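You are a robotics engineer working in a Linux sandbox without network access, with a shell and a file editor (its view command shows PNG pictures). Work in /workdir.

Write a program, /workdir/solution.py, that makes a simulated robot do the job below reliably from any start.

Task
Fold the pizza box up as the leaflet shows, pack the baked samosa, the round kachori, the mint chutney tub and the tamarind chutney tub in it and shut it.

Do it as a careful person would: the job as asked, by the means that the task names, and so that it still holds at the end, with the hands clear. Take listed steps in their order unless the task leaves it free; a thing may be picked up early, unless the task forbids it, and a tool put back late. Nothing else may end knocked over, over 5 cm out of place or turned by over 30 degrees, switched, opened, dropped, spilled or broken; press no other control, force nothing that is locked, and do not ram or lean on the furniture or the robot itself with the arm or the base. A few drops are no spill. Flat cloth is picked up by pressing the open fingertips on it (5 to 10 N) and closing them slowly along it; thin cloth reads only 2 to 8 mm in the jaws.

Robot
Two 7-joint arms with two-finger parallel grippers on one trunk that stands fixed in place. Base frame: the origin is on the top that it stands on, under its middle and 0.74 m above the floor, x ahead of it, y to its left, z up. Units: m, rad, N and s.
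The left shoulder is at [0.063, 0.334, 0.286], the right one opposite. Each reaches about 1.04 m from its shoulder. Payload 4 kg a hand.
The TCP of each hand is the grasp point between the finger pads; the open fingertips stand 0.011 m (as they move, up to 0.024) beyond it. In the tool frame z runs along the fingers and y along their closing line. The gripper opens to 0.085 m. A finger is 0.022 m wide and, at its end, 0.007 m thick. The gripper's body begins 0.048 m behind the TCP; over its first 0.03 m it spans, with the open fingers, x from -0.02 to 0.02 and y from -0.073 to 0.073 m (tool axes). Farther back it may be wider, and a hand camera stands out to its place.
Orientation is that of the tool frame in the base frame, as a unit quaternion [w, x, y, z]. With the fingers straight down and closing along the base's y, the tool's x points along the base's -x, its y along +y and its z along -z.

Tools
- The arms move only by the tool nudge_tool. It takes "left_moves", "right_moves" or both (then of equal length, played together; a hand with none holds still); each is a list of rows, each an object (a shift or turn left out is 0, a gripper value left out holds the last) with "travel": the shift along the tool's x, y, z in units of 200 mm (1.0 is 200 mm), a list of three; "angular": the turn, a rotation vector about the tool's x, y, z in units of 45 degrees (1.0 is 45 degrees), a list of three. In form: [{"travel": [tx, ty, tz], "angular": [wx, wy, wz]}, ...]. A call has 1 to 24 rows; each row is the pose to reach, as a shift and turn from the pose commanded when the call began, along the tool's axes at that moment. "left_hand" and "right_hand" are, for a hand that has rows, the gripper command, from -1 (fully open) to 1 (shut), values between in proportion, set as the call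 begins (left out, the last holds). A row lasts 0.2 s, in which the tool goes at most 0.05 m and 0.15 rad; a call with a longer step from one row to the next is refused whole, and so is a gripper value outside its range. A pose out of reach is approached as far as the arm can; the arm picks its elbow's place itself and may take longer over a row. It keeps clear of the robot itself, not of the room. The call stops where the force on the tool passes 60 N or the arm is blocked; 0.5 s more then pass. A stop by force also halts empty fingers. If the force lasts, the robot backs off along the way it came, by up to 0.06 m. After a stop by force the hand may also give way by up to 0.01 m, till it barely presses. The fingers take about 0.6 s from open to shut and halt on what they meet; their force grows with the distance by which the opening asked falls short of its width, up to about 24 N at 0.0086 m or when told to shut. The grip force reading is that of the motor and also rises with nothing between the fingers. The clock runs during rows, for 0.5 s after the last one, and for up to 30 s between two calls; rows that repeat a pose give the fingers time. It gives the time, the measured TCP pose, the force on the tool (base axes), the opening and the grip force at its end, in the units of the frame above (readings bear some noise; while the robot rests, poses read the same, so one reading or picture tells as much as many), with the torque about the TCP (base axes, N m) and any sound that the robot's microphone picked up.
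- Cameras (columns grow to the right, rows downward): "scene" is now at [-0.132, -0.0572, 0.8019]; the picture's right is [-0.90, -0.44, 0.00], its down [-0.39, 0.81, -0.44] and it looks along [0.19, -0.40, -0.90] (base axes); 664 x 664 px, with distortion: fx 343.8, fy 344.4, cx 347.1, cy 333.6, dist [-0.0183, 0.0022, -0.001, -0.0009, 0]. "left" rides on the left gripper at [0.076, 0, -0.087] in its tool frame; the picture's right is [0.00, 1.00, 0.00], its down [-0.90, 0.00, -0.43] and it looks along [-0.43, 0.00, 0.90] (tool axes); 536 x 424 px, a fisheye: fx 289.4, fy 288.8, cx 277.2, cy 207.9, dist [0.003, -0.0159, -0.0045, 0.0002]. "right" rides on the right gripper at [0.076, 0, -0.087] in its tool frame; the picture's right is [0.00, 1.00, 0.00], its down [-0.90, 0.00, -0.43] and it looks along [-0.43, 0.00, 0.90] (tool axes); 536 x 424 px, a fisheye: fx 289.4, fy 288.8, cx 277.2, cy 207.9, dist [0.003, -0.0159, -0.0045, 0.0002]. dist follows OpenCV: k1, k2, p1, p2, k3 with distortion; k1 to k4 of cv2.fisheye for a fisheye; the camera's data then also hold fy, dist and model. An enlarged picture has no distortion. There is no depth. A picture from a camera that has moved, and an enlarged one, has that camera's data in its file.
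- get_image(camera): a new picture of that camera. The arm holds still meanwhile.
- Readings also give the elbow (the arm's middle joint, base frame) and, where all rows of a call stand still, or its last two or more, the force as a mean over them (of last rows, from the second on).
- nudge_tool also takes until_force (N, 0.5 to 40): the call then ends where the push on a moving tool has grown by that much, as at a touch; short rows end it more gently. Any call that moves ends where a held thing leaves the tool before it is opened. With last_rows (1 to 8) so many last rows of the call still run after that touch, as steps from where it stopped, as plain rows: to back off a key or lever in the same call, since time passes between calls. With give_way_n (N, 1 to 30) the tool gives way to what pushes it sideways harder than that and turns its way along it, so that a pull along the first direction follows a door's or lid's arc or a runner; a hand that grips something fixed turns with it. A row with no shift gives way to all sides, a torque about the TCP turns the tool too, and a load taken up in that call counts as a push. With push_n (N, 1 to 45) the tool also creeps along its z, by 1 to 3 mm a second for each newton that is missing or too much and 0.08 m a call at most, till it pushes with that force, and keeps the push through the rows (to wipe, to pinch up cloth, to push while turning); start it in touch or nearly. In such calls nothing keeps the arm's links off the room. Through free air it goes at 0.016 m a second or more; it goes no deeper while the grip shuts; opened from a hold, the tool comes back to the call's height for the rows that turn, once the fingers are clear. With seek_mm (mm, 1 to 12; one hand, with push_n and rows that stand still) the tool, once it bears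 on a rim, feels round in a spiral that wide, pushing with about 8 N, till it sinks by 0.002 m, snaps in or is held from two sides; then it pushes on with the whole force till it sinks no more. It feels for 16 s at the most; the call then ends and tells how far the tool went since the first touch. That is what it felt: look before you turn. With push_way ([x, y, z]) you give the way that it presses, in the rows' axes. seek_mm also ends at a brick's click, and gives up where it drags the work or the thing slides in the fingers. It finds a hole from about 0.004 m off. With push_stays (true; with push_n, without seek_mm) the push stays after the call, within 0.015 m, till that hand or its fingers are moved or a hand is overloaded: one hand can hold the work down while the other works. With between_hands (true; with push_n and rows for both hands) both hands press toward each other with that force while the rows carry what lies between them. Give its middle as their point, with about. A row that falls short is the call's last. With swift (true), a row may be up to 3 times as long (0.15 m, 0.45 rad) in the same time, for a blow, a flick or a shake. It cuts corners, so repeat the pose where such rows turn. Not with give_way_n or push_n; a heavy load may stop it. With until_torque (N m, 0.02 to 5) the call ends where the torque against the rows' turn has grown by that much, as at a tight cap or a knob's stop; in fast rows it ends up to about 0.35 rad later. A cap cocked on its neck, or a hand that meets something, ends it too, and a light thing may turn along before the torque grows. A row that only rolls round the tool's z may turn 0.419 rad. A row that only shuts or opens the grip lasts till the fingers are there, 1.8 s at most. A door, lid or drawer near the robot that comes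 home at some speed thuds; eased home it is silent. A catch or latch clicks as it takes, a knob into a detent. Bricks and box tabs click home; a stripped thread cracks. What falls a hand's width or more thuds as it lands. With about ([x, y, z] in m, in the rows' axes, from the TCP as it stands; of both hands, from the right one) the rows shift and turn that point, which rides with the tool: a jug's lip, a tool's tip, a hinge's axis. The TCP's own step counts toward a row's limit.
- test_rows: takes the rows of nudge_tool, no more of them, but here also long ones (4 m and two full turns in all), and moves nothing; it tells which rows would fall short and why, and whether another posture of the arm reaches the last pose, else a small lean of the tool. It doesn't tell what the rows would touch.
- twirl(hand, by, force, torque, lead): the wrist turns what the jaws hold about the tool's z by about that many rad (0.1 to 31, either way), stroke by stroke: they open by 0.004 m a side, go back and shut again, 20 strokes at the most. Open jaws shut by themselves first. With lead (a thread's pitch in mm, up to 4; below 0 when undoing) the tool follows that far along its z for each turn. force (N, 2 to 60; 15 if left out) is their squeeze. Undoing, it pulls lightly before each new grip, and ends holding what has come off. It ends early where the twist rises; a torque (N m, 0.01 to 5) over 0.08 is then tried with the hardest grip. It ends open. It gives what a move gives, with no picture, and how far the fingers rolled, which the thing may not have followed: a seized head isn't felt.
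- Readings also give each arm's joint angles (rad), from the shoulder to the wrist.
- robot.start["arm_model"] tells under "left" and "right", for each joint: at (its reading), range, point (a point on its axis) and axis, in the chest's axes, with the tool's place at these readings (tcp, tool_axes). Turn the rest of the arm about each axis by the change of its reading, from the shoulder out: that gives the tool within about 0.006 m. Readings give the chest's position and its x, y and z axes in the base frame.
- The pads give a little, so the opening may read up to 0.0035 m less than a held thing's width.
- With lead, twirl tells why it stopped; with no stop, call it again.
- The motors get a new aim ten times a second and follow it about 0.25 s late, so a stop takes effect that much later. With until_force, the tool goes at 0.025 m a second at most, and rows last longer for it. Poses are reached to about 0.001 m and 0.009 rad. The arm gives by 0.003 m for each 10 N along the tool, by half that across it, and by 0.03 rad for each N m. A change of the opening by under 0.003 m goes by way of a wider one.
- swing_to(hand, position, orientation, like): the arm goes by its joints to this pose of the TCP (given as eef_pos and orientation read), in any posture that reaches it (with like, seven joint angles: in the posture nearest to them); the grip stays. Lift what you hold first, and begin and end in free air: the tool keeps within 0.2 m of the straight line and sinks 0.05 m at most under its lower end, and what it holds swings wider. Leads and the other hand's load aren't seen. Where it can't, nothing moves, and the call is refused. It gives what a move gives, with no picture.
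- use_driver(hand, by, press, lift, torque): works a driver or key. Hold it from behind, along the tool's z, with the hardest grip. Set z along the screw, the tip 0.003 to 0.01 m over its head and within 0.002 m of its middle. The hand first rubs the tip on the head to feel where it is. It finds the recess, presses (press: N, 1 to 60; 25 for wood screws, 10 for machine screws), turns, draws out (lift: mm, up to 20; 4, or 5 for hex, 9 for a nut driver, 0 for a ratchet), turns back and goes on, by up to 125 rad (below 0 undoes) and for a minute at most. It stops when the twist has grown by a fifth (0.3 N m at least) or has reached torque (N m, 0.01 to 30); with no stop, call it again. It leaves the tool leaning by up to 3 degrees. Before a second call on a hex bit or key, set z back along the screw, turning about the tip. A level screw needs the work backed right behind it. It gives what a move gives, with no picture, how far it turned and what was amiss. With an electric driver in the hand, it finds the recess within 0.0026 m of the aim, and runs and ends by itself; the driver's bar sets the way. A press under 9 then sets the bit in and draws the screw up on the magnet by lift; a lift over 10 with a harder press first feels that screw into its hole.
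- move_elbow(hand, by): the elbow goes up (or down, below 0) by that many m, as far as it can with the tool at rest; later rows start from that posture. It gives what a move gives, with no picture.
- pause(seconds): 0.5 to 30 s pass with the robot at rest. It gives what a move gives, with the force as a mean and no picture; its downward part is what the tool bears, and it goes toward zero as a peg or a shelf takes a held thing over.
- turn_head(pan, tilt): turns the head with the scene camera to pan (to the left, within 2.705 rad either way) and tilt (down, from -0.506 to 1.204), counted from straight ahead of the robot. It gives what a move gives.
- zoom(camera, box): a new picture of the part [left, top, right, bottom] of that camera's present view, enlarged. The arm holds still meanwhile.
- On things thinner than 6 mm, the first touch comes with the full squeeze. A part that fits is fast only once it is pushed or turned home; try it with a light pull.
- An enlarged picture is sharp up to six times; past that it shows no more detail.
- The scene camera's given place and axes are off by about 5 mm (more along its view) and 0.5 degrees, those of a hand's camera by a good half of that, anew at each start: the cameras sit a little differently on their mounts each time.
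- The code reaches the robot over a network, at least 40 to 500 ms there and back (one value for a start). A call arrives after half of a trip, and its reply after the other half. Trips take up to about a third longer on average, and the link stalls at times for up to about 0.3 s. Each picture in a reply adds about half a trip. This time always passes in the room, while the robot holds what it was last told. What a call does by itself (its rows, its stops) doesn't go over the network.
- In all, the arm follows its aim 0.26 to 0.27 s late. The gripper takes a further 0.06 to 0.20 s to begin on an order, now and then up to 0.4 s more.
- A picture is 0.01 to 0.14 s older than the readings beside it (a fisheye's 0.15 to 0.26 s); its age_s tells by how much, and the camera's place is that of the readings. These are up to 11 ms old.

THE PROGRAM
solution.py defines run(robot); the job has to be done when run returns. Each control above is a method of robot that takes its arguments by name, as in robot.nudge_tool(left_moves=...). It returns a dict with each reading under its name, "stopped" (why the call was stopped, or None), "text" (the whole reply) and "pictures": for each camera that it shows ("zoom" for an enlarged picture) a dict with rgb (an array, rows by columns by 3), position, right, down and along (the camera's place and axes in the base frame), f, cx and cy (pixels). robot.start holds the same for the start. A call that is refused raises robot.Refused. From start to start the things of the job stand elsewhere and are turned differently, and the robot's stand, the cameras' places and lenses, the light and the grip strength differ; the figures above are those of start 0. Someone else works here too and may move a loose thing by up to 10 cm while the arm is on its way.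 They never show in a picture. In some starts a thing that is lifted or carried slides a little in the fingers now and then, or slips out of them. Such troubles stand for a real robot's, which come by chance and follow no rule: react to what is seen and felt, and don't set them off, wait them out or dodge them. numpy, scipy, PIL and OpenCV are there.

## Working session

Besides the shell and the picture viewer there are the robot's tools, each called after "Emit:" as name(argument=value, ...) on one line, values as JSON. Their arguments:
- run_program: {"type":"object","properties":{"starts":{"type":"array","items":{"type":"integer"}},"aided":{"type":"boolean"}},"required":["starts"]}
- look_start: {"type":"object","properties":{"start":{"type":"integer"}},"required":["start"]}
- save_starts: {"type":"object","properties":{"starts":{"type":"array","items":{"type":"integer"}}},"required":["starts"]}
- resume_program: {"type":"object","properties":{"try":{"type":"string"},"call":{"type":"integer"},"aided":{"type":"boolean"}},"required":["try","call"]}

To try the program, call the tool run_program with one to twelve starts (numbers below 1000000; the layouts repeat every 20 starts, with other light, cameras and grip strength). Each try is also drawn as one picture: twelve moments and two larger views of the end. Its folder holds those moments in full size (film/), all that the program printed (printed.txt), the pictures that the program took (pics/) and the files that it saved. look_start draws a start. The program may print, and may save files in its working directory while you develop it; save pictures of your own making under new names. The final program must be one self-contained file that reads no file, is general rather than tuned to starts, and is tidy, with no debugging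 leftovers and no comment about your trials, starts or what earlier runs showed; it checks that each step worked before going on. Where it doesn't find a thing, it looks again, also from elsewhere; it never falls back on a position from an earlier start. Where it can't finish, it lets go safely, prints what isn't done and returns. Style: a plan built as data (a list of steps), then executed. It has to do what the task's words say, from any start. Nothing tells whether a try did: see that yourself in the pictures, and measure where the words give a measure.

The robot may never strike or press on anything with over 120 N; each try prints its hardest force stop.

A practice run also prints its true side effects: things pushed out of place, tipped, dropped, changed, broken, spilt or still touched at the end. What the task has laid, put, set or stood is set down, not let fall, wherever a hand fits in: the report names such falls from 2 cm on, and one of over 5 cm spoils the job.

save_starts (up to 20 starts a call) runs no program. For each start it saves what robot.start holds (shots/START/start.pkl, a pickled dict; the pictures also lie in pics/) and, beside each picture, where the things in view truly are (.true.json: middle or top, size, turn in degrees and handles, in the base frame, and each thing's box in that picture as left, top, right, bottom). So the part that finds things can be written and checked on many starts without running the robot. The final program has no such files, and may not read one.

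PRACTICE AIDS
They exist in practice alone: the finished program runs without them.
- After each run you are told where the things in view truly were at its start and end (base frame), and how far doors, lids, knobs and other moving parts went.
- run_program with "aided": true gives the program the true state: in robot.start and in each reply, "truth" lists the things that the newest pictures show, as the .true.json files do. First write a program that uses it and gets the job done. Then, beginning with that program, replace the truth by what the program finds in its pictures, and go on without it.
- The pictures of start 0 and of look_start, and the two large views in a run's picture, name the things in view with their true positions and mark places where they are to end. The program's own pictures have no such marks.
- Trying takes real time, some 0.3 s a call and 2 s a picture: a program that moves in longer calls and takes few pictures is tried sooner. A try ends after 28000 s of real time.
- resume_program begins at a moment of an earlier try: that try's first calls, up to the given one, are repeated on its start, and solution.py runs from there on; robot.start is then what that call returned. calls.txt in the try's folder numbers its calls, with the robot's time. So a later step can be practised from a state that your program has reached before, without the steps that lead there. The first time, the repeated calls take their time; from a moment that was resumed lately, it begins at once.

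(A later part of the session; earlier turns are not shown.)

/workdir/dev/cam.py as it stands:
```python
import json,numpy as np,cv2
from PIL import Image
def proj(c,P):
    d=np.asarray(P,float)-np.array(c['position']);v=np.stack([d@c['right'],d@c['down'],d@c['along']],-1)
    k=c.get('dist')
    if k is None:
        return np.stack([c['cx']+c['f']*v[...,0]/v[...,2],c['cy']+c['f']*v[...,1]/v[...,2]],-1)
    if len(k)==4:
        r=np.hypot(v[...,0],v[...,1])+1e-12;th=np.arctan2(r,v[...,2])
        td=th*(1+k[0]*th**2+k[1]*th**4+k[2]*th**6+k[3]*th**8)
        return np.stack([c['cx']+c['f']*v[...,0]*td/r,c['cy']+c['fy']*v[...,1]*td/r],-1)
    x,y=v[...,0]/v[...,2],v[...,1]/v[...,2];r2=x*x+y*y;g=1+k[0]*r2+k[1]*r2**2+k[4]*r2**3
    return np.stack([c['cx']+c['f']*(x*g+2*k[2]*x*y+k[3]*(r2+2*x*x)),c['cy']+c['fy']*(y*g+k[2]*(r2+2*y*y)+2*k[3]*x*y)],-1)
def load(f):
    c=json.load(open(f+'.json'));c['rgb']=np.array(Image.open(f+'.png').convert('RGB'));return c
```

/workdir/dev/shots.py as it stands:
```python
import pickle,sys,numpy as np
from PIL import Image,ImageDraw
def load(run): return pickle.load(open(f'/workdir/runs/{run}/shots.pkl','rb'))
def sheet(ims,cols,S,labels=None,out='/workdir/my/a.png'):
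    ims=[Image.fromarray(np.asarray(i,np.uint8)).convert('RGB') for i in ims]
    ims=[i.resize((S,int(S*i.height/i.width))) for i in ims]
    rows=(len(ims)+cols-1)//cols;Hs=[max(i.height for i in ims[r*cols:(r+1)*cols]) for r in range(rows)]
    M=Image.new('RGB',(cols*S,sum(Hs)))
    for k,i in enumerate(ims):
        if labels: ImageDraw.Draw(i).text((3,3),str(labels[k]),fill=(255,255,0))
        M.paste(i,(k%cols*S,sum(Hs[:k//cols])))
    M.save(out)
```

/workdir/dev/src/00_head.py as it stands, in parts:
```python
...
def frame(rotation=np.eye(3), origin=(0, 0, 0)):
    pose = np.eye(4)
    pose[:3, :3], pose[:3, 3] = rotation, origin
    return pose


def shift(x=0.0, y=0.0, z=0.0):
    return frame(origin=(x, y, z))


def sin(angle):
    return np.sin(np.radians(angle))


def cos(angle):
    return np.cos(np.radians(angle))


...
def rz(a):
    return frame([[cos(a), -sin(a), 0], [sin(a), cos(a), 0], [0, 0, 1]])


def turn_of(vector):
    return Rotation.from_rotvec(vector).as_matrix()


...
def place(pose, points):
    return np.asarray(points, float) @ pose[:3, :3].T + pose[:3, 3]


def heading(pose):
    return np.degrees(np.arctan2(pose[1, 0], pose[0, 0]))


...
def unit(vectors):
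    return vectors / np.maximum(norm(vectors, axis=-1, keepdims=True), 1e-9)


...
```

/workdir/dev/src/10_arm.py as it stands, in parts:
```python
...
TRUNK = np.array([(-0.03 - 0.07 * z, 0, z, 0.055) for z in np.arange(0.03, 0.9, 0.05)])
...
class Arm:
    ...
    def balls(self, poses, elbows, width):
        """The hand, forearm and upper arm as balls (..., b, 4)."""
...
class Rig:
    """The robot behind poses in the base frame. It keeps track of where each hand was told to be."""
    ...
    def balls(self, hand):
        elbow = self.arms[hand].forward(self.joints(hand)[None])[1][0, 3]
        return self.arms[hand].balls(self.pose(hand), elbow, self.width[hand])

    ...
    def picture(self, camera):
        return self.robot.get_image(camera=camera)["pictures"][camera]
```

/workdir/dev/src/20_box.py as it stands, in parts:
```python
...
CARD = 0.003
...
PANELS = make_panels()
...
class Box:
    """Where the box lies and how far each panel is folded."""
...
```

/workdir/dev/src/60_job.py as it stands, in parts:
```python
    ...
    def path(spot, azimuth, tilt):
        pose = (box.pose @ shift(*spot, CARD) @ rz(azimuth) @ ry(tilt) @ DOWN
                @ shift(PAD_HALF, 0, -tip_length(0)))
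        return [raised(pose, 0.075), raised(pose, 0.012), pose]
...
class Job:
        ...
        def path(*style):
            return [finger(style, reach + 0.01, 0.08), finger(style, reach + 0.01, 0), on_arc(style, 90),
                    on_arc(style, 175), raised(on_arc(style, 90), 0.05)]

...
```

View /workdir/my/a.png

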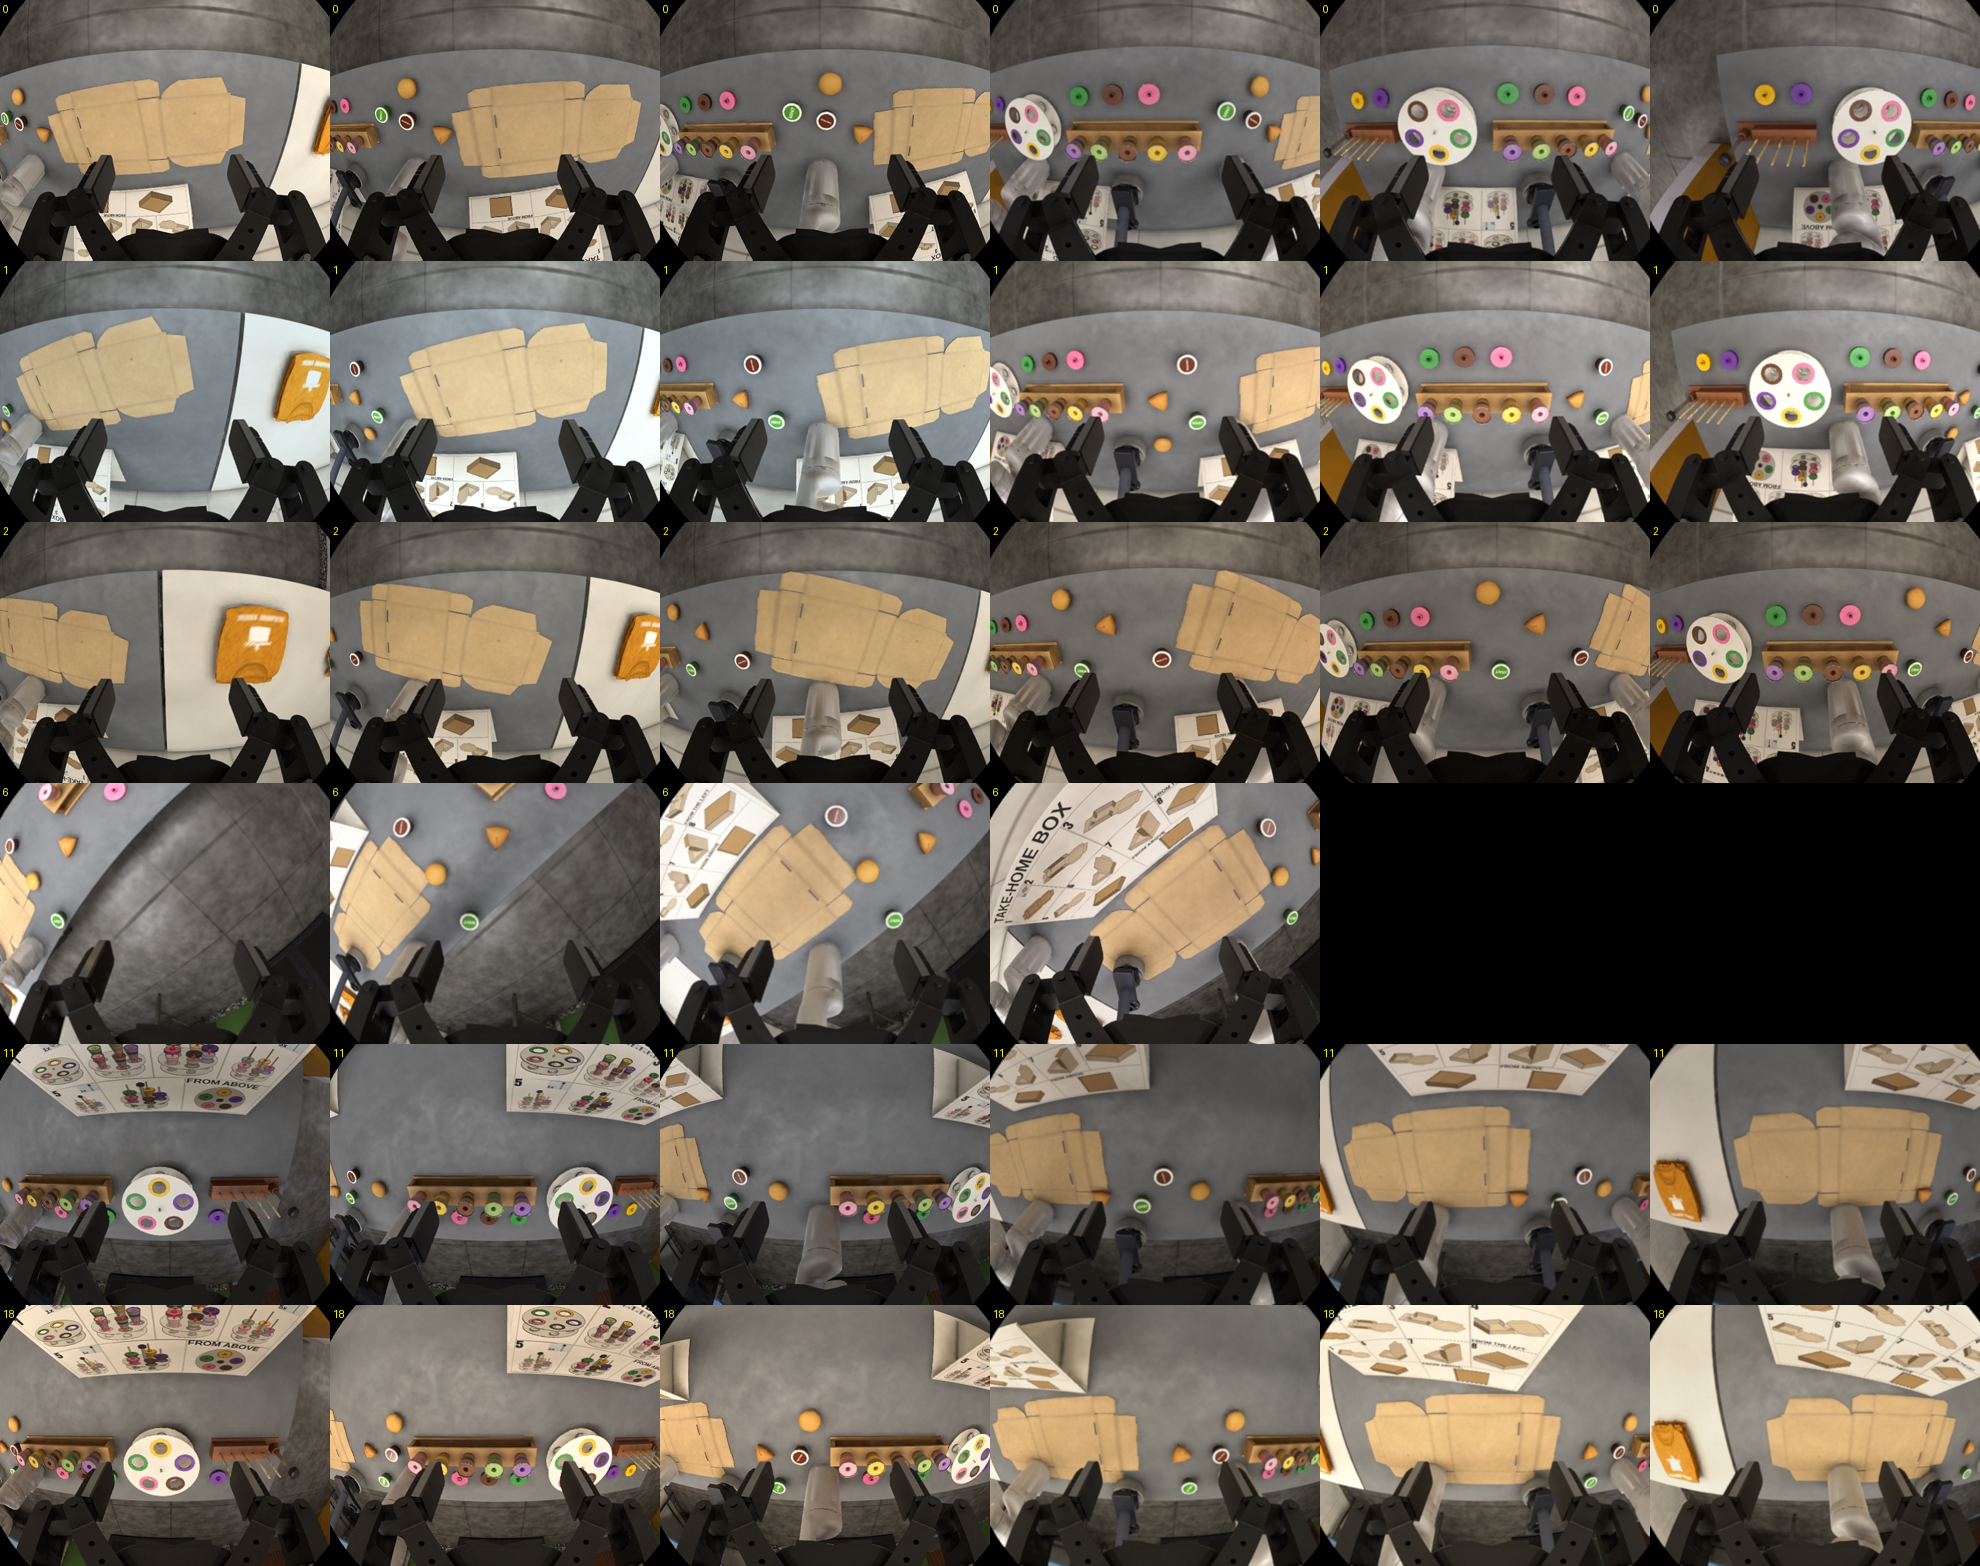

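```bash
cd /workdir
python3 - <<'E'
import sys;sys.path.insert(0,'dev')
from shots import *
from cam import proj
import cv2
np.set_printoptions(precision=2,suppress=True,linewidth=200)
s=load('035_start0')
print({k:(v if k!='rgb' else v.shape) for k,v in s[3]['pic'].items()})
T=s[-1]['truth']
for n,t in T.items():
    if not n.startswith('pizza box '): print(n,{k:v for k,v in t.items() if k in('centre','size','yaw','top')})
def feat(rgb):
    l=np.log(np.asarray(rgb,float)+4);return np.stack([l[...,0]-l[...,2],l[...,1]-(l[...,0]+l[...,2])/2,l.mean(-1)],-1)
for st in (0,1,2,3,5,6,11,14,17,18,23,43):
    s=load(f'035_start{st}');T=[x for x in s if x['tag']=='survey'][-1]['truth']
    out={}
    for x in s:
        if x['tag'] not in('survey','head'): continue
        p=x['pic'];F=feat(cv2.blur(p['rgb'],(3,3)))
        g=np.stack(np.meshgrid(np.arange(0.1,0.4,.01),np.arange(-0.7,0.5,.01),[0]),-1).reshape(-1,3)
        uv=proj(p,g).round().astype(int);ok=(uv>=0).all(1)&(uv[:,0]<F.shape[1])&(uv[:,1]<F.shape[0]*(0.6 if x['tag']=='survey' else 1))
        if ok.sum()<100: continue
        f=F[uv[ok,1],uv[ok,0]];c=f[f[:,0]<np.percentile(f[:,0],10)+0.12];ref=np.median(c,0)
        out.setdefault(x['cam'],[]).append(ref)
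    print(st,*[f"{k}: "+" ".join(str(r) for r in v) for k,v in out.items()])
E
```

```text
{'position': array([ 0.4 , -0.85,  0.43]), 'right': array([ 0., -1., -0.]), 'down': array([-0.9 , -0.  ,  0.43]), 'along': array([-0.43,  0.  , -0.9 ]), 'f': 289.4, 'cx': 277.2, 'cy': 207.9, 'fy': 288.8, 'dist': array([ 0.  , -0.02, -0.  ,  0.  ]), 'model': 'fisheye', 'age_s': 0.2, 'rgb': (424, 536, 3)}
pizza box {'centre': [0.184, -0.682, 0.002], 'size': [0.183, 0.193, 0.003], 'yaw': -174.0}
baked samosa {'centre': [0.186, -0.438, 0.013], 'size': [0.058, 0.055, 0.026], 'yaw': 79.0}
round kachori {'centre': [0.326, -0.357, 0.014], 'size': [0.056, 0.053, 0.027], 'yaw': 140.0}
mint chutney tub {'centre': [0.261, -0.263, 0.016], 'size': [0.048, 0.048, 0.032], 'yaw': -21.0}
tamarind chutney tub {'centre': [0.237, -0.346, 0.016], 'size': [0.048, 0.048, 0.032], 'yaw': 64.0}
pink cone lid {'centre': [0.295, -0.075, 0.01], 'size': [0.052, 0.052, 0.019], 'yaw': 90.0}
brown cone lid {'centre': [0.295, 0.015, 0.01], 'size': [0.052, 0.052, 0.019], 'yaw': 90.0}
chocolate kulfi cone {'centre': [0.19, -0.03, 0.056], 'size': [0.044, 0.044, 0.1], 'yaw': 90.0}
mango kulfi cone {'centre': [0.19, -0.095, 0.056], 'size': [0.044, 0.044, 0.1], 'yaw': 90.0}
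rose kulfi cone {'centre': [0.19, -0.16, 0.056], 'size': [0.044, 0.044, 0.1], 'yaw': 90.0}
pistachio kulfi cone {'centre': [0.19, 0.035, 0.056], 'size': [0.044, 0.044, 0.1], 'yaw': 90.0}
cone holder {'centre': [0.19, -0.03, 0.026], 'size': [0.34, 0.07, 0.052], 'yaw': 90.0}
jamun kulfi cone {'centre': [0.19, 0.1, 0.056], 'size': [0.044, 0.044, 0.1], 'yaw': 90.0}
freezer stand {'centre': [0.22, 0.276, 0.036], 'size': [0.194, 0.195, 0.072], 'yaw': 90.0}
bamboo stick {'centre': [0.189, 0.495, 0.076], 'size': [0.005, 0.005, 0.14], 'yaw': 90.0}
stick holder {'centre': [0.19, 0.52, 0.018], 'size': [0.22, 0.06, 0.036], 'yaw': 90.0}
0 scene: [ 0.07 -0.02  4.47] [ 0.07 -0.02  4.47] [ 0.07 -0.02  4.45] right: [0.03 0.   4.77] [0.03 0.   4.67] [0.03 0.   4.66] left: [ 0.02 -0.    4.7 ] [ 0.02 -0.    4.79] [ 0.02 -0.    4.8 ]
1 scene: [0.03 0.   4.84] [0.04 0.   4.86] [0.03 0.   4.87] right: [-0.1   0.01  4.87] [-0.09  0.01  4.94] [-0.09  0.01  4.91] left: [ 0.03 -0.01  4.94] [ 0.03 -0.01  5.05] [ 0.03 -0.01  5.06]
2 scene: [0.07 0.01 4.6 ] [0.07 0.01 4.62] [0.06 0.01 4.63] right: [0.04 0.01 4.73] [0.04 0.01 4.7 ] [0.04 0.01 4.67] left: [0.11 0.01 4.7 ] [0.11 0.01 4.66] [0.11 0.01 4.73]
3 scene: [ 0.04 -0.01  4.62] [ 0.04 -0.01  4.62] [ 0.04 -0.02  4.56] right: [ 0.02 -0.01  4.83] [ 0.02 -0.01  4.86] [ 0.02 -0.01  4.75] left: [ 0.   -0.01  4.91] [ 0.   -0.01  4.88] [ 0.   -0.01  4.97]
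5 scene: [-0.13 -0.02  4.72] [-0.13 -0.02  4.73] [-0.13 -0.02  4.75] right: [-0.16 -0.02  4.77] [-0.16 -0.02  4.7 ] [-0.16 -0.02  4.62] left: [-0.11 -0.02  4.81] [-0.11 -0.02  4.8 ] [-0.11 -0.02  4.77]
6 scene: [-0.03 -0.01  5.04] [-0.06 -0.01  4.82] [-0.08 -0.01  4.79] right: [-0.02 -0.01  5.05] [-0.01 -0.    4.82] [-0.02 -0.    4.97] left: [ 0.02 -0.01  4.88]
11 scene: [-0.01 -0.01  4.55] [-0.01 -0.01  4.55] [-0.02 -0.01  4.53] right: [ 0.   -0.    4.75] [ 0.   -0.    4.77] [ 0.  -0.   4.7] left: [0.04 0.   4.55] [0.04 0.   4.64] [0.04 0.   4.57]
14 scene: [-0.07 -0.    4.44] [-0.07 -0.    4.45] [-0.07 -0.    4.47] right: [-0.08  0.    4.72] [-0.08  0.    4.7 ] [-0.08  0.    4.56] left: [-0.09 -0.01  4.74] [-0.09 -0.01  4.79] [-0.08 -0.01  4.84]
17 scene: [ 0.1  -0.01  4.84] [ 0.1  -0.01  4.85] [ 0.09 -0.01  4.83] right: [0.08 0.   4.95] [0.09 0.   4.94] [0.09 0.   4.95] left: [ 0.08 -0.    4.99] [ 0.08 -0.    4.98] [ 0.08 -0.    5.03]
18 scene: [0.08 0.01 4.58] [0.08 0.01 4.59] [0.09 0.01 4.6 ] right: [0.13 0.01 4.91] [0.13 0.01 4.95] [0.13 0.01 4.91] left: [0.1  0.02 4.84] [0.1  0.02 4.91] [0.11 0.02 4.86]
23 scene: [0.06 0.01 4.81] [0.06 0.01 4.82] [0.06 0.01 4.76] right: [ 0.09 -0.    4.73] [ 0.09 -0.    4.73] [ 0.09 -0.    4.77] left: [0.   0.   4.77] [0.01 0.   4.77] [0.01 0.   4.77]
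43 scene: [0.03 0.01 4.94] [0.03 0.01 4.93] [0.03 0.01 4.82] right: [-0.01  0.01  5.04] [-0.01  0.01  5.1 ] [-0.01  0.01  5.03] left: [-0.06  0.01  5.07] [-0.06  0.01  4.99] [-0.05  0.01  5.16]
```

```bash
cd /workdir; python3 - <<'E'
import sys;sys.path.insert(0,'dev')
from shots import *
from cam import proj
import cv2
np.set_printoptions(precision=2,suppress=True,linewidth=200)
def feat(rgb):
    l=np.log(np.asarray(rgb,float)+4);return np.stack([l[...,0]-l[...,2],l[...,1]-(l[...,0]+l[...,2])/2,l.mean(-1)],-1)
def ref_of(p,F):
    g=np.stack(np.meshgrid(np.arange(0.1,0.4,.01),np.arange(-0.7,0.5,.01),[0]),-1).reshape(-1,3)
    uv=proj(p,g).round().astype(int);ok=(uv>=0).all(1)&(uv[:,0]<F.shape[1])&(uv[:,1]<F.shape[0]*(0.6 if F.shape[0]<500 else 1))
    f=F[uv[ok,1],uv[ok,0]];c=f[f[:,0]<np.percentile(f[:,0],10)+0.12];return np.median(c,0)
names=['pizza box','baked samosa','round kachori','mint chutney tub','tamarind chutney tub','brown cone lid','pink cone lid','mango kulfi cone']
for st in (0,1,2,3,5,6,11,14,17,18,23,43):
    s=load(f'035_start{st}');S=[x for x in s if x['tag']=='survey'];T=S[-1]['truth'];row=[]
    for n in names:
        if n not in T: row.append('-');continue
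        c=np.array(T[n]['centre']);top=c+(0,0,T[n]['size'][2]/2)
        x=min(S,key=lambda x:np.linalg.norm(x['pic']['position'][:2]-c[:2]-(0.12,0)));p=x['pic'];F=feat(p['rgb']);F=F-ref_of(p,F)
        pts=top+np.array([(0.012*np.cos(a),0.012*np.sin(a),0) for a in np.arange(0,6.2,.3)]);uv=proj(p,pts).round().astype(int)
        row.append(str(np.median(F[uv[:,1].clip(0,423),uv[:,0].clip(0,535)],0)))
        if 'tamarind' in n:
            pts=top+np.array([(0.0215*np.cos(a),0.0215*np.sin(a),0) for a in np.arange(0,6.2,.3)]);uv=proj(p,pts).round().astype(int)
            row.append('rim'+str(np.percentile(F[uv[:,1].clip(0,423),uv[:,0].clip(0,535)],80,axis=0)[2].round(2)))
    print(st,*row)
ims=[]
for st,i in((0,1),(11,1),(6,1),(1,0),(11,5),(18,6),(6,5),(1,5)):
    x=load(f'035_start{st}')[i];p=x['pic'];F=feat(cv2.GaussianBlur(p['rgb'],(0,0),1));F=F-ref_of(p,F)
    free=(np.abs(F[...,0])<0.2)&(np.abs(F[...,1])<0.08)&(F[...,2]<0.3)
    o=p['rgb'].copy();o[free&(F[...,2]>-0.45)]=(0,0,255);o[free&(F[...,2]<=-0.45)]=(0,120,120);o[free&(F[...,0]>0.05)&(F[...,2]>-0.45)]=(120,0,255);ims.append(o)
sheet(ims,4,480)
E
```

```text
0 [0.48 0.07 0.41] [0.94 0.14 0.09] [0.95 0.18 0.23] [ 0.45  0.8  -0.22] [ 1.13 -0.17 -0.68] rim0.81 [ 0.58 -0.09 -0.41] [ 0.38 -0.44  0.32] [0.99 0.34 0.32]
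1 [0.45 0.06 0.36] [1.   0.16 0.05] [0.97 0.19 0.09] [ 0.26  0.51 -0.04] [ 0.81 -0.18 -0.57] rim0.59 [ 0.5  -0.08 -0.41] [ 0.25 -0.34  0.25] [0.72 0.35 0.24]
2 [0.49 0.07 0.41] [ 1.05  0.16 -0.  ] [1.02 0.21 0.14] [0.14 0.27 0.38] [ 0.59 -0.09 -0.22] rim0.49 [ 0.51 -0.07 -0.32] [ 0.37 -0.42  0.34] [0.98 0.34 0.05]
3 [0.48 0.06 0.29] [0.93 0.13 0.09] [0.94 0.19 0.18] [ 0.36  0.69 -0.13] [ 0.26 -0.06  0.17] rim0.67 [ 0.5  -0.08 -0.42] [ 0.3  -0.38  0.3 ] [0.87 0.37 0.28]
5 [0.49 0.06 0.35] [0.98 0.15 0.08] [0.97 0.18 0.21] [ 0.39  0.81 -0.2 ] [ 0.76 -0.19 -0.52] rim0.77 [ 0.57 -0.08 -0.35] [ 0.4  -0.44  0.33] [1.   0.33 0.31]
6 [0.47 0.06 0.22] [1.06 0.16 0.04] [0.81 0.17 0.17] [ 0.31  0.61 -0.25] [ 0.28 -0.09 -0.06] rim0.52 [ 0.01 -0.   -0.  ] [ 0.3  -0.36  0.37] [ 0.01 -0.    0.02]
11 [0.5  0.07 0.37] [0.96 0.13 0.05] [0.99 0.18 0.2 ] [ 0.31  0.57 -0.09] [ 0.81 -0.15 -0.52] rim0.65 [ 0.66 -0.07 -0.54] - [0.99 0.34 0.3 ]
14 [0.49 0.06 0.37] [1.04 0.14 0.11] [0.97 0.19 0.26] [0.17 0.4  0.18] [ 0.25 -0.08  0.19] rim0.82 [ 0.5  -0.08 -0.42] [ 0.38 -0.43  0.3 ] [1.   0.33 0.32]
17 [0.41 0.07 0.39] [0.85 0.14 0.02] [0.81 0.17 0.17] [ 0.45  0.73 -0.2 ] [ 0.85 -0.15 -0.54] rim0.55 [ 0.51 -0.08 -0.43] [ 0.25 -0.32  0.24] [0.56 0.26 0.29]
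18 [0.45 0.06 0.34] [1.01 0.17 0.07] [0.88 0.19 0.2 ] [ 0.3   0.62 -0.11] [ 1.18 -0.14 -0.72] rim0.63 - - [0.79 0.32 0.29]
23 [0.47 0.06 0.3 ] [0.92 0.12 0.  ] [0.95 0.2  0.17] [ 0.36  0.69 -0.14] [ 0.26 -0.07  0.09] rim0.64 [ 0.56 -0.08 -0.38] [ 0.33 -0.4   0.36] [0.91 0.33 0.31]
43 [0.44 0.06 0.27] [0.95 0.15 0.05] [0.72 0.23 0.13] [ 0.25  0.54 -0.1 ] [ 0.18 -0.04  0.29] rim0.56 [ 0.49 -0.08 -0.38] [ 0.15 -0.29  0.26] [0.53 0.23 0.23]
```

View /workdir/my/a.png

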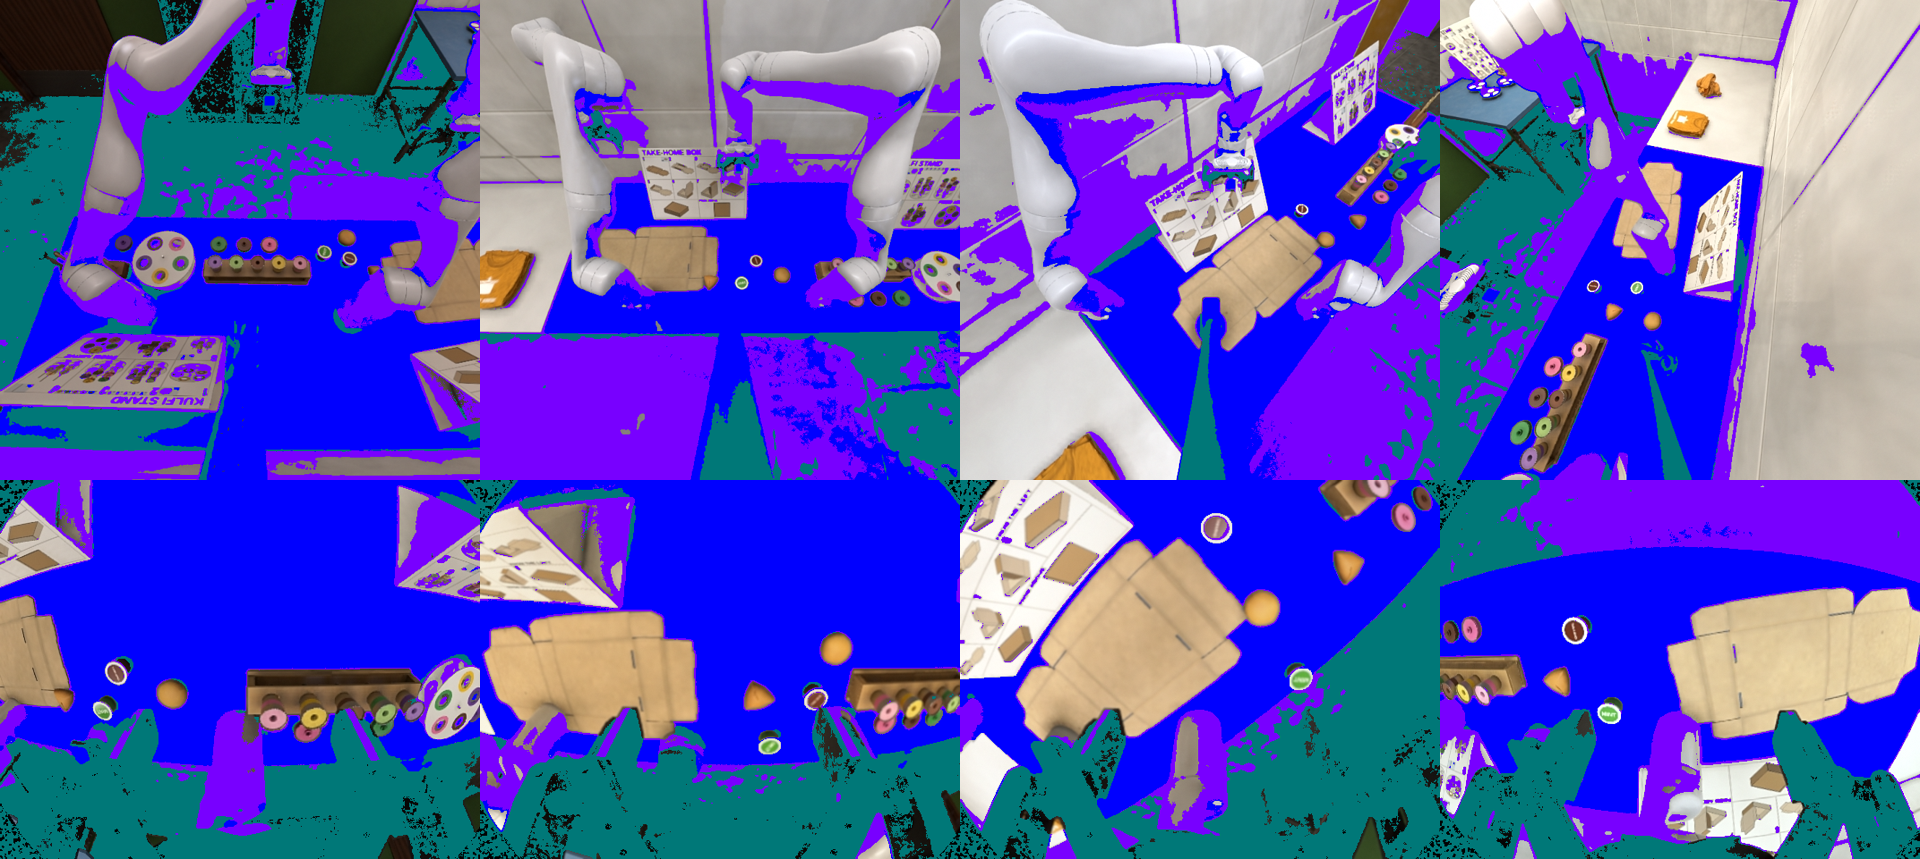

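```bash
cd /workdir; cat > dev/src/30_photo.py <<'E'


# ---------------------------------------------------------------- pictures

def circle(count):
    angles = np.linspace(0, 360, count, endpoint=False)
    return np.c_[cos(angles), sin(angles)]


def nudged(values):
    """The pose that six small numbers stand for: a shift and a rotation vector."""
    return frame(turn_of(values[3:]), values[:3])


def paint(mask, polygons):
    for corners in polygons:
        cv2.fillPoly(mask, [np.round(np.clip(corners, -2000, 2000) * 8).astype(np.int32)], 1, shift=3)
    return mask


class Photo:
    """A picture with its geometry. Its colours are told by how they differ from the counter's grey."""

    def __init__(self, picture, camera, robot, fix):
        self.camera, self.fix, self.rgb = camera, fix, picture["rgb"].astype(np.float32) + 4
        self.mount = frame(np.array([picture[axis] for axis in ("right", "down", "along")]).T, picture["position"])
        self.focal, self.centre = np.array([picture["f"], picture["fy"]]), np.array([picture["cx"], picture["cy"]])
        self.bend, self.fisheye = picture["dist"], picture["model"] == "fisheye"
        self.open = ~self.cover(robot + (0, 0, 0, 0.005))

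    def project(self, points, fix=None):
        seen, k = place(inv(self.mount @ nudged(self.fix if fix is None else fix)), points), self.bend
        if self.fisheye:
            angle = np.arctan2(norm(seen[..., :2], axis=-1), seen[..., 2])
            scale = angle * np.polyval(np.r_[k[::-1], 1], np.minimum(angle, 1.3) ** 2)
            return self.centre + self.focal * unit(seen[..., :2]) * scale[..., None]
        flat = seen[..., :2] / np.maximum(seen[..., 2:], 1e-3)
        square = np.minimum((flat ** 2).sum(-1, keepdims=True), 3)
        slant = np.array([k[3], k[2]])
        scale = np.polyval([k[4], k[1], k[0], 1], square) + 2 * np.clip(flat @ slant, -0.01, 0.01)[..., None]
        return self.centre + self.focal * (flat * scale + slant * square)

    def cover(self, balls):
        """The pixels that these balls cover."""
        rays = balls[:, :3] - self.mount[:3, 3]
        ratio = balls[:, 3] / norm(rays, axis=1)
        ahead = (ratio < 0.8) & (unit(rays) @ self.mount[:3, 2] > 0.2)
        rays, spread = unit(rays[ahead]), np.tan(np.arcsin(ratio[ahead]))
        across = unit(np.cross(rays, self.mount[:3, 1]))
        rims = rays[:, None] + spread[:, None, None] * circle(14) @ np.stack([across, np.cross(rays, across)], 1)
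        return paint(np.zeros(self.rgb.shape[:2], np.uint8), self.project(self.mount[:3, 3] + rims)) > 0

    def sample(self, layer, pixels):
        """The layer's values at these pixels; 0 outside the picture."""
        spots = np.clip(pixels, -9, 9999).astype(np.float32).reshape(-1, 2)
        rows = np.resize(spots, (len(spots) // 1024 + 1, 1024, 2))
        values = cv2.remap(np.float32(layer), rows, None, cv2.INTER_LINEAR)
        return values.reshape((-1,) + layer.shape[2:])[:len(spots)].reshape(pixels.shape[:-1] + layer.shape[2:])

    def colours_at(self, points):
        pixels = self.project(points)
        return self.sample(self.rgb, pixels)[self.sample(self.open, pixels) > 0.99]

    def develop(self, grey):
        """Work out the colour layers, given the counter's colour in this camera."""
        self.chroma = (self.rgb / grey) @ np.float32([1, 0, -1])
        red, green, blue = np.log(cv2.GaussianBlur(self.rgb, (0, 0), 0.8) / np.float32(grey)).transpose(2, 0, 1)
        self.warmth, self.green, self.light = red - blue, green - (red + blue) / 2, (red + green + blue) / 3
        self.open &= self.light > -1.5
        neutral = self.open & (np.abs(self.green) < 0.07) & (self.warmth > -0.12)
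        self.counter = neutral & (self.warmth < 0.045) & (np.abs(self.light + 0.15) < 0.5)
        self.dull = neutral & (self.warmth < 0.22) & (self.light < 0.25)
        self.card = self.open & (self.warmth > 0.27) & (self.warmth < 1.0) & (np.abs(self.green - 0.15 * self.warmth) < 0.07)
        self.plain = self.open & (self.warmth < 0.24)
        self.evidence = self.card.astype(np.int8) - self.plain
        return self


# ---------------------------------------------------------------- fitting the box to pictures

def rim_of(outline, spacing):
    """Points round an outline (x, y, 0), and the direction of the outline at each."""
    points, tangents = [], []
    for start, end in zip(outline, np.roll(outline, -1, 0)):
        count = int(np.ceil(norm(end - start) / spacing))
        points += [np.r_[start + (end - start) * i / count, 0] for i in range(count)]
        tangents += [np.r_[unit(end - start), 0]] * count
    return np.array(points), np.array(tangents)


BORDERS = [rim_of(panel.outline, 0.03)[0] for panel in PANELS.values()]
RIMS = [rim_of(panel.outline, 0.006) for panel in PANELS.values()]
RIM_PANEL = np.concatenate([[i] * len(points) for i, (points, _) in enumerate(RIMS)])
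RIM_POINT, RIM_TANGENT = map(np.concatenate, zip(*RIMS))


def on_panels(box, panels, points):
    poses = np.array(list(box.panels().values()))[panels]
    return np.einsum("nij,...nj->...ni", poses[:, :3, :3], points) + poses[:, :3, 3]


def silhouette(photo, box, faces=(0,)):
    corners = [place(pose, border + (0, 0, z)) for pose, border in zip(box.panels().values(), BORDERS) for z in faces]
    polygons = np.split(photo.project(np.concatenate(corners)), np.cumsum([len(c) for c in corners])[:-1])
    return paint(np.zeros(photo.rgb.shape[:2], np.uint8), polygons)


def overlap(photos, box):
    """Pixels of card less pixels of background that the box would cover."""
    return sum(int((silhouette(photo, box) * photo.evidence).sum()) for photo in photos)


def find_edges(photo, box, reach):
    """Match the box's outline with edges within reach pixels of it.

    Returns the matched points (panel, place on it), their pixels and normals, and how many were sought.
    """
    sides = RIM_POINT + RIM_TANGENT * 0.002 + np.array([[(0, 0, -CARD / 2)], [(0, 0, CARD / 2)]])
    faces = photo.project(on_panels(box, RIM_PANEL, sides))
    along = unit(photo.project(on_panels(box, RIM_PANEL, sides[0] + RIM_TANGENT * 0.001)) - faces[0])
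    normals = np.r_[along[:, ::-1] * (1, -1), along[:, ::-1] * (-1, 1)]
    index = np.tile(np.arange(len(along)), 2)
    face = ((faces[1] - faces[0])[index] * normals).sum(1).__gt__(0).astype(int)
    pixels, covered = faces[face, index], silhouette(photo, box, (-CARD / 2, CARD / 2))
    outer = np.flatnonzero((photo.sample(covered, pixels + normals * np.array([[[2.0]], [[5.0]]])).max(0) < 0.3)
                           & (photo.sample(photo.open, pixels + normals * np.array([[[-3.0]], [[4.0]]])).min(0) > 0.9))
    steps = np.arange(-reach - 1, reach + 1.1, 0.5)
    lines = pixels[outer, None] + normals[outer, None] * steps[:, None]
    out = normals[outer, None]
    drop = photo.sample(photo.chroma, lines - out) - photo.sample(photo.chroma, lines + out)
    valid = (photo.sample(photo.card, lines - 2 * out) > 0.5) & (photo.sample(photo.plain, lines + 3 * out) > 0.5)
    best = np.argmax(np.where(valid, drop, 0)[:, 2:-2], axis=1) + 2
    rows = np.arange(len(outer))
    near = np.maximum(drop[rows[:, None], best[:, None] + np.arange(-2, 3)], 1e-6) ** 2
    offset = steps[best] + near @ np.arange(-1, 1.1, 0.5) / near.sum(1)
    good = valid[rows, best] & (drop[rows, best] > 0.04)
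    hits = outer[good]
    return (RIM_PANEL[index[hits]], sides[face[hits], index[hits]],
            pixels[hits] + normals[hits] * offset[good, None], normals[hits], len(outer))


def refine(photos, box, loose, calibrate=False):
    """Fit the box's place and the loose creases (name: doubt in degrees) to its outline in the photos.

    With calibrate, the cameras' mounts are fitted as well.
    """
    fixes = {photo.camera: photo.fix for photo in photos} if calibrate else {}
    doubts = np.r_[0.05, 0.05, 20, list(loose.values()), ([0.003] * 3 + [0.005] * 3) * len(fixes)]

    def unpack(values):
        values = values * doubts
        angles = {name: box.angles[name] + change for name, change in zip(loose, values[3:])}
        mounts = dict(zip(fixes, values[3 + len(loose):].reshape(-1, 6)))
        return Box(box.pose @ shift(*values[:2]) @ rz(values[2]), {**box.angles, **angles}), mounts

    def misfit(values, matches):
        trial, mounts = unpack(values)
        misses = [((photo.project(on_panels(trial, panels, points), mounts.get(photo.camera)) - pixels) * normals).sum(1)
                  for photo, (panels, points, pixels, normals, _) in zip(photos, matches)]
        return np.r_[np.concatenate(misses), values]

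    values = np.zeros(len(doubts))
    for reach, slack in ((10, 3), (6, 1.5), (3, 0.7)):
        matches = [find_edges(photo, unpack(values)[0], reach) for photo in photos]
        values = least_squares(misfit, values, args=[matches], loss="cauchy", f_scale=slack, diff_step=1e-4, max_nfev=15).x
        for camera, mount in unpack(values)[1].items():
            fixes[camera][:] = mount
    return unpack(values)[0]


def agreement(photos, box, reach=3):
    """The share of the box's outline that the photos show where it should be."""
    matches = [find_edges(photo, box, reach) for photo in photos]
    return sum(len(match[0]) for match in matches) / max(sum(match[-1] for match in matches), 1)


def slide_to_fit(photos, box, stride):
    """Shift and turn the box, in ever smaller strides, to where it covers the most card."""
    best = overlap(photos, box)
    while stride > 0.003:
        moves = [move for s in (stride, -stride) for move in (shift(x=s), shift(y=s), shift(y=0.08) @ rz(300 * s) @ shift(y=-0.08))]
        trials = [Box(box.pose @ move, box.angles) for move in moves]
        scores = [overlap(photos, trial) for trial in trials]
        if max(scores) > best:
            best, box = max(scores), trials[np.argmax(scores)]
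        else:
            stride /= 2
    return box
E
cat > dev/per.py <<'E'
# offline perception helpers
import sys,glob,pickle,time;sys.path.insert(0,'/workdir/dev')
import numpy as np
np.set_printoptions(precision=4,suppress=True,linewidth=220)
from shots import load,sheet
import os
src="".join(open(f).read() for f in sorted(glob.glob('/workdir/dev/src/[0-4]*.py')))
exec(src)
SHORT = {"left lid wing": "left wing", "right lid wing": "right wing", "lid flap": "flap"}
def tbox(T):
    b=T["pizza box"]
    return Box(shift(*b["centre"][:2])@rz(b["yaw"]),{SHORT.get(n[10:],n[10:]):t["now"] for n,t in T.items() if n.startswith("pizza box ") and "now" in t})
class R: pass
def rig_for(st):
    r=R();r.start=pickle.load(open(f'/workdir/shots/{st%20}/start.pkl','rb'));return Rig(r)
def photo_of(rig,x,fixes):
    rig.reading=x['reading'];rig.width=x['width']
    return Photo(x['pic'],x['cam'],np.r_[TRUNK,rig.balls('left'),rig.balls('right'),rig.arms['left'].stub,rig.arms['right'].stub],fixes[x['cam']])
def draw(p,box,reach=3):
    o=np.clip(p.rgb-4,0,255).astype(np.uint8);o[~p.open]=o[~p.open]//2+np.uint8([60,0,0])
    o=cv2.resize(o,None,fx=2,fy=2,interpolation=cv2.INTER_LINEAR)
    for pose,b in zip(box.panels().values(),BORDERS):
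        cv2.polylines(o,[np.round((p.project(place(pose,b))*2+.5)*8).clip(-3e4,3e4).astype(np.int32)],True,(0,255,255),1,cv2.LINE_AA,shift=3)
    for u in find_edges(p,box,reach)[2]: cv2.circle(o,tuple(np.round(u*2+.5).astype(int)),1,(255,0,0),-1)
    return o
def err(b,t):
    d=inv(t.pose)@b.pose;return np.r_[d[:2,3]*1000,heading(d)].round(1)
def greys(P):
    g=np.stack(np.meshgrid(np.arange(-0.1,0.4,.01),np.arange(-0.5,0.4,.01),[0]),-1).reshape(-1,3);G={}
    for c in {p.camera for p in P}:
        f=np.concatenate([p.colours_at(g) for p in P if p.camera==c]);w=np.log(f[:,0]/f[:,2])
        G[c]=np.median(f[w<np.percentile(w,10)+0.07],0)
    return G
E
cat > /tmp/t1.py <<'E'
exec(open('/workdir/dev/per.py').read())
ims=[]
for st in (0,1,2,3,5,6,11,14,17,18,23,43):
    S=[x for x in load(f'035_start{st}') if x['tag'] in('head','survey')];rig=rig_for(st);fixes={c:np.zeros(6) for c in('scene','left','right')}
    t0=time.time();P=[photo_of(rig,x,fixes) for x in S];G=greys(P);[p.develop(G[p.camera]) for p in P]
    T=tbox(S[-1]['truth']);H=[p for p in P if p.camera!='scene' and (silhouette(p,T)*p.open).sum()>8000]
    t1=time.time();b=slide_to_fit(H,Box(T.pose@shift(.03,-.04)@rz(12)),0.02);t2=time.time();b2=refine(H,b,{});t3=time.time()
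    each=[err(refine([p],b2,{}),T) for p in H]
    b3=refine(H,b2,{},True)
    print(st,len(H),err(b,T),err(b2,T),err(b3,T),'agree %.2f'%agreement(H,b3),'t %.1f %.1f %.1f'%(t1-t0,t2-t1,t3-t2),'|',*each)
    if st in(0,6,11): ims+=[draw(max(H,key=lambda p:(silhouette(p,T)*p.open).sum()),b3)]
    if st==0: ims+=[draw(P[0],b3)]
sheet(ims,2,950)
E
python3 /tmp/t1.py
```

```text
0 3 [ 1.3 -1.9 -0. ] [ 2.  -2.2 -0. ] [ 1.   0.3 -0.4] agree 0.99 t 0.2 0.1 0.1 | [ 4.3 -1.2  0.2] [ 1.8 -2.5  0.1] [-0.9 -4.8  0.5]
1 4 [ 1.3 -1.9 -0. ] [ 0.5 -1.1 -0.6] [-0.5 -2.5 -0.4] agree 1.00 t 0.1 0.1 0.1 | [-4.4 -1.4 -0.9] [-1.8  2.6 -0.9] [ 0.4 -4.  -0.8] [ 3.1 -0.6 -0.3]
2 5 [-2.9 -2.3 -0. ] [ 0.6 -2.2  0.5] [-0.1  0.3  0.5] agree 1.00 t 0.1 0.1 0.2 | [ 1.  -0.   0.5] [ 1.4 -0.3  0.6] [-0.  -3.   0.6] [-8.8 -4.8  0.6] [-7.  -7.4  0.3]
3 5 [-2.9  2.7 -0. ] [-2.   3.7  0.1] [0.1 5.3 0.1] agree 1.00 t 0.1 0.2 0.1 | [-2.3  8.3  0.7] [-0.   7.9  0.4] [-2.2  0.4 -0.1] [-2.8  3.9 -0.1] [-4.7  2.8 -0.3]
5 3 [-0.8 -2.2 -0. ] [-0.6 -4.2  0.2] [-1.  -3.4  0.4] agree 1.00 t 0.1 0.1 0.1 | [-1.5 -4.4  0.1] [-0.4 -4.3  0.2] [ 0.4 -2.8  0.1]
6 3 [ 4.2 -2.2  0. ] [ 2.7 -1.3  0.2] [ 1.1 -0.5 -0. ] agree 0.97 t 0.1 0.1 0.1 | [-0.2  2.   0.1] [ 1.4 -1.3  0.4] [ 4.1 -2.6  0.2]
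11 3 [-0.8 -2.  -0. ] [-1.7 -3.6 -0.2] [ 1.2 -1.2 -0.5] agree 0.95 t 0.1 0.1 0.1 | [-3.4 -4.7 -0.1] [-1.7 -3.8 -0.1] [ 0.2 -2.7 -0. ]
14 3 [ 1.3 -1.9 -0. ] [ 1.7  0.2 -0.5] [-0.4  0.7 -0.3] agree 1.00 t 0.1 0.1 0.1 | [-0.7 -0.  -0.8] [ 1.3 -4.3 -0.5] [ 3.  -0.4 -0.7]
17 4 [-7.8  0.6 -0. ] [-8.  -0.3  0.3] [-6.3  0.6  0.2] agree 1.00 t 0.1 0.1 0.1 | [-9.4  0.5  0.1] [-9.1  0.1  0.2] [-8.2 -1.7  0.3] [-1.1 -2.1  0.6]
18 4 [ 2.1  2.7 -0. ] [ 1.8  4.  -0.3] [ 3.7 -0.2 -0.3] agree 1.00 t 0.1 0.1 0.1 | [-0.9  3.4 -0.6] [ 2.1  2.2 -0.4] [ 1.5  2.7 -0.3] [ 3.3  4.5 -0.1]
23 5 [ 2.1 -2.3 -0. ] [ 2.5 -0.3 -0.4] [ 2.5  1.1 -0. ] agree 1.00 t 0.1 0.1 0.2 | [-1.9 -1.6  0.3] [-0.3 -2.   0.3] [5.2 0.9 0.1] [5.4 0.4 0.1] [ 4.  -0.7 -0.2]
43 5 [-2.9 -2.3 -0. ] [-2.9 -1.   0.3] [ 1.6 -4.   0.1] agree 1.00 t 0.1 0.2 0.1 | [-1.2 -5.8  0.1] [-0.7 -5.3  0. ] [-3.9  4.7  0.2] [-4.   2.2  0.2] [-6.8 -0.2 -0.2]
```

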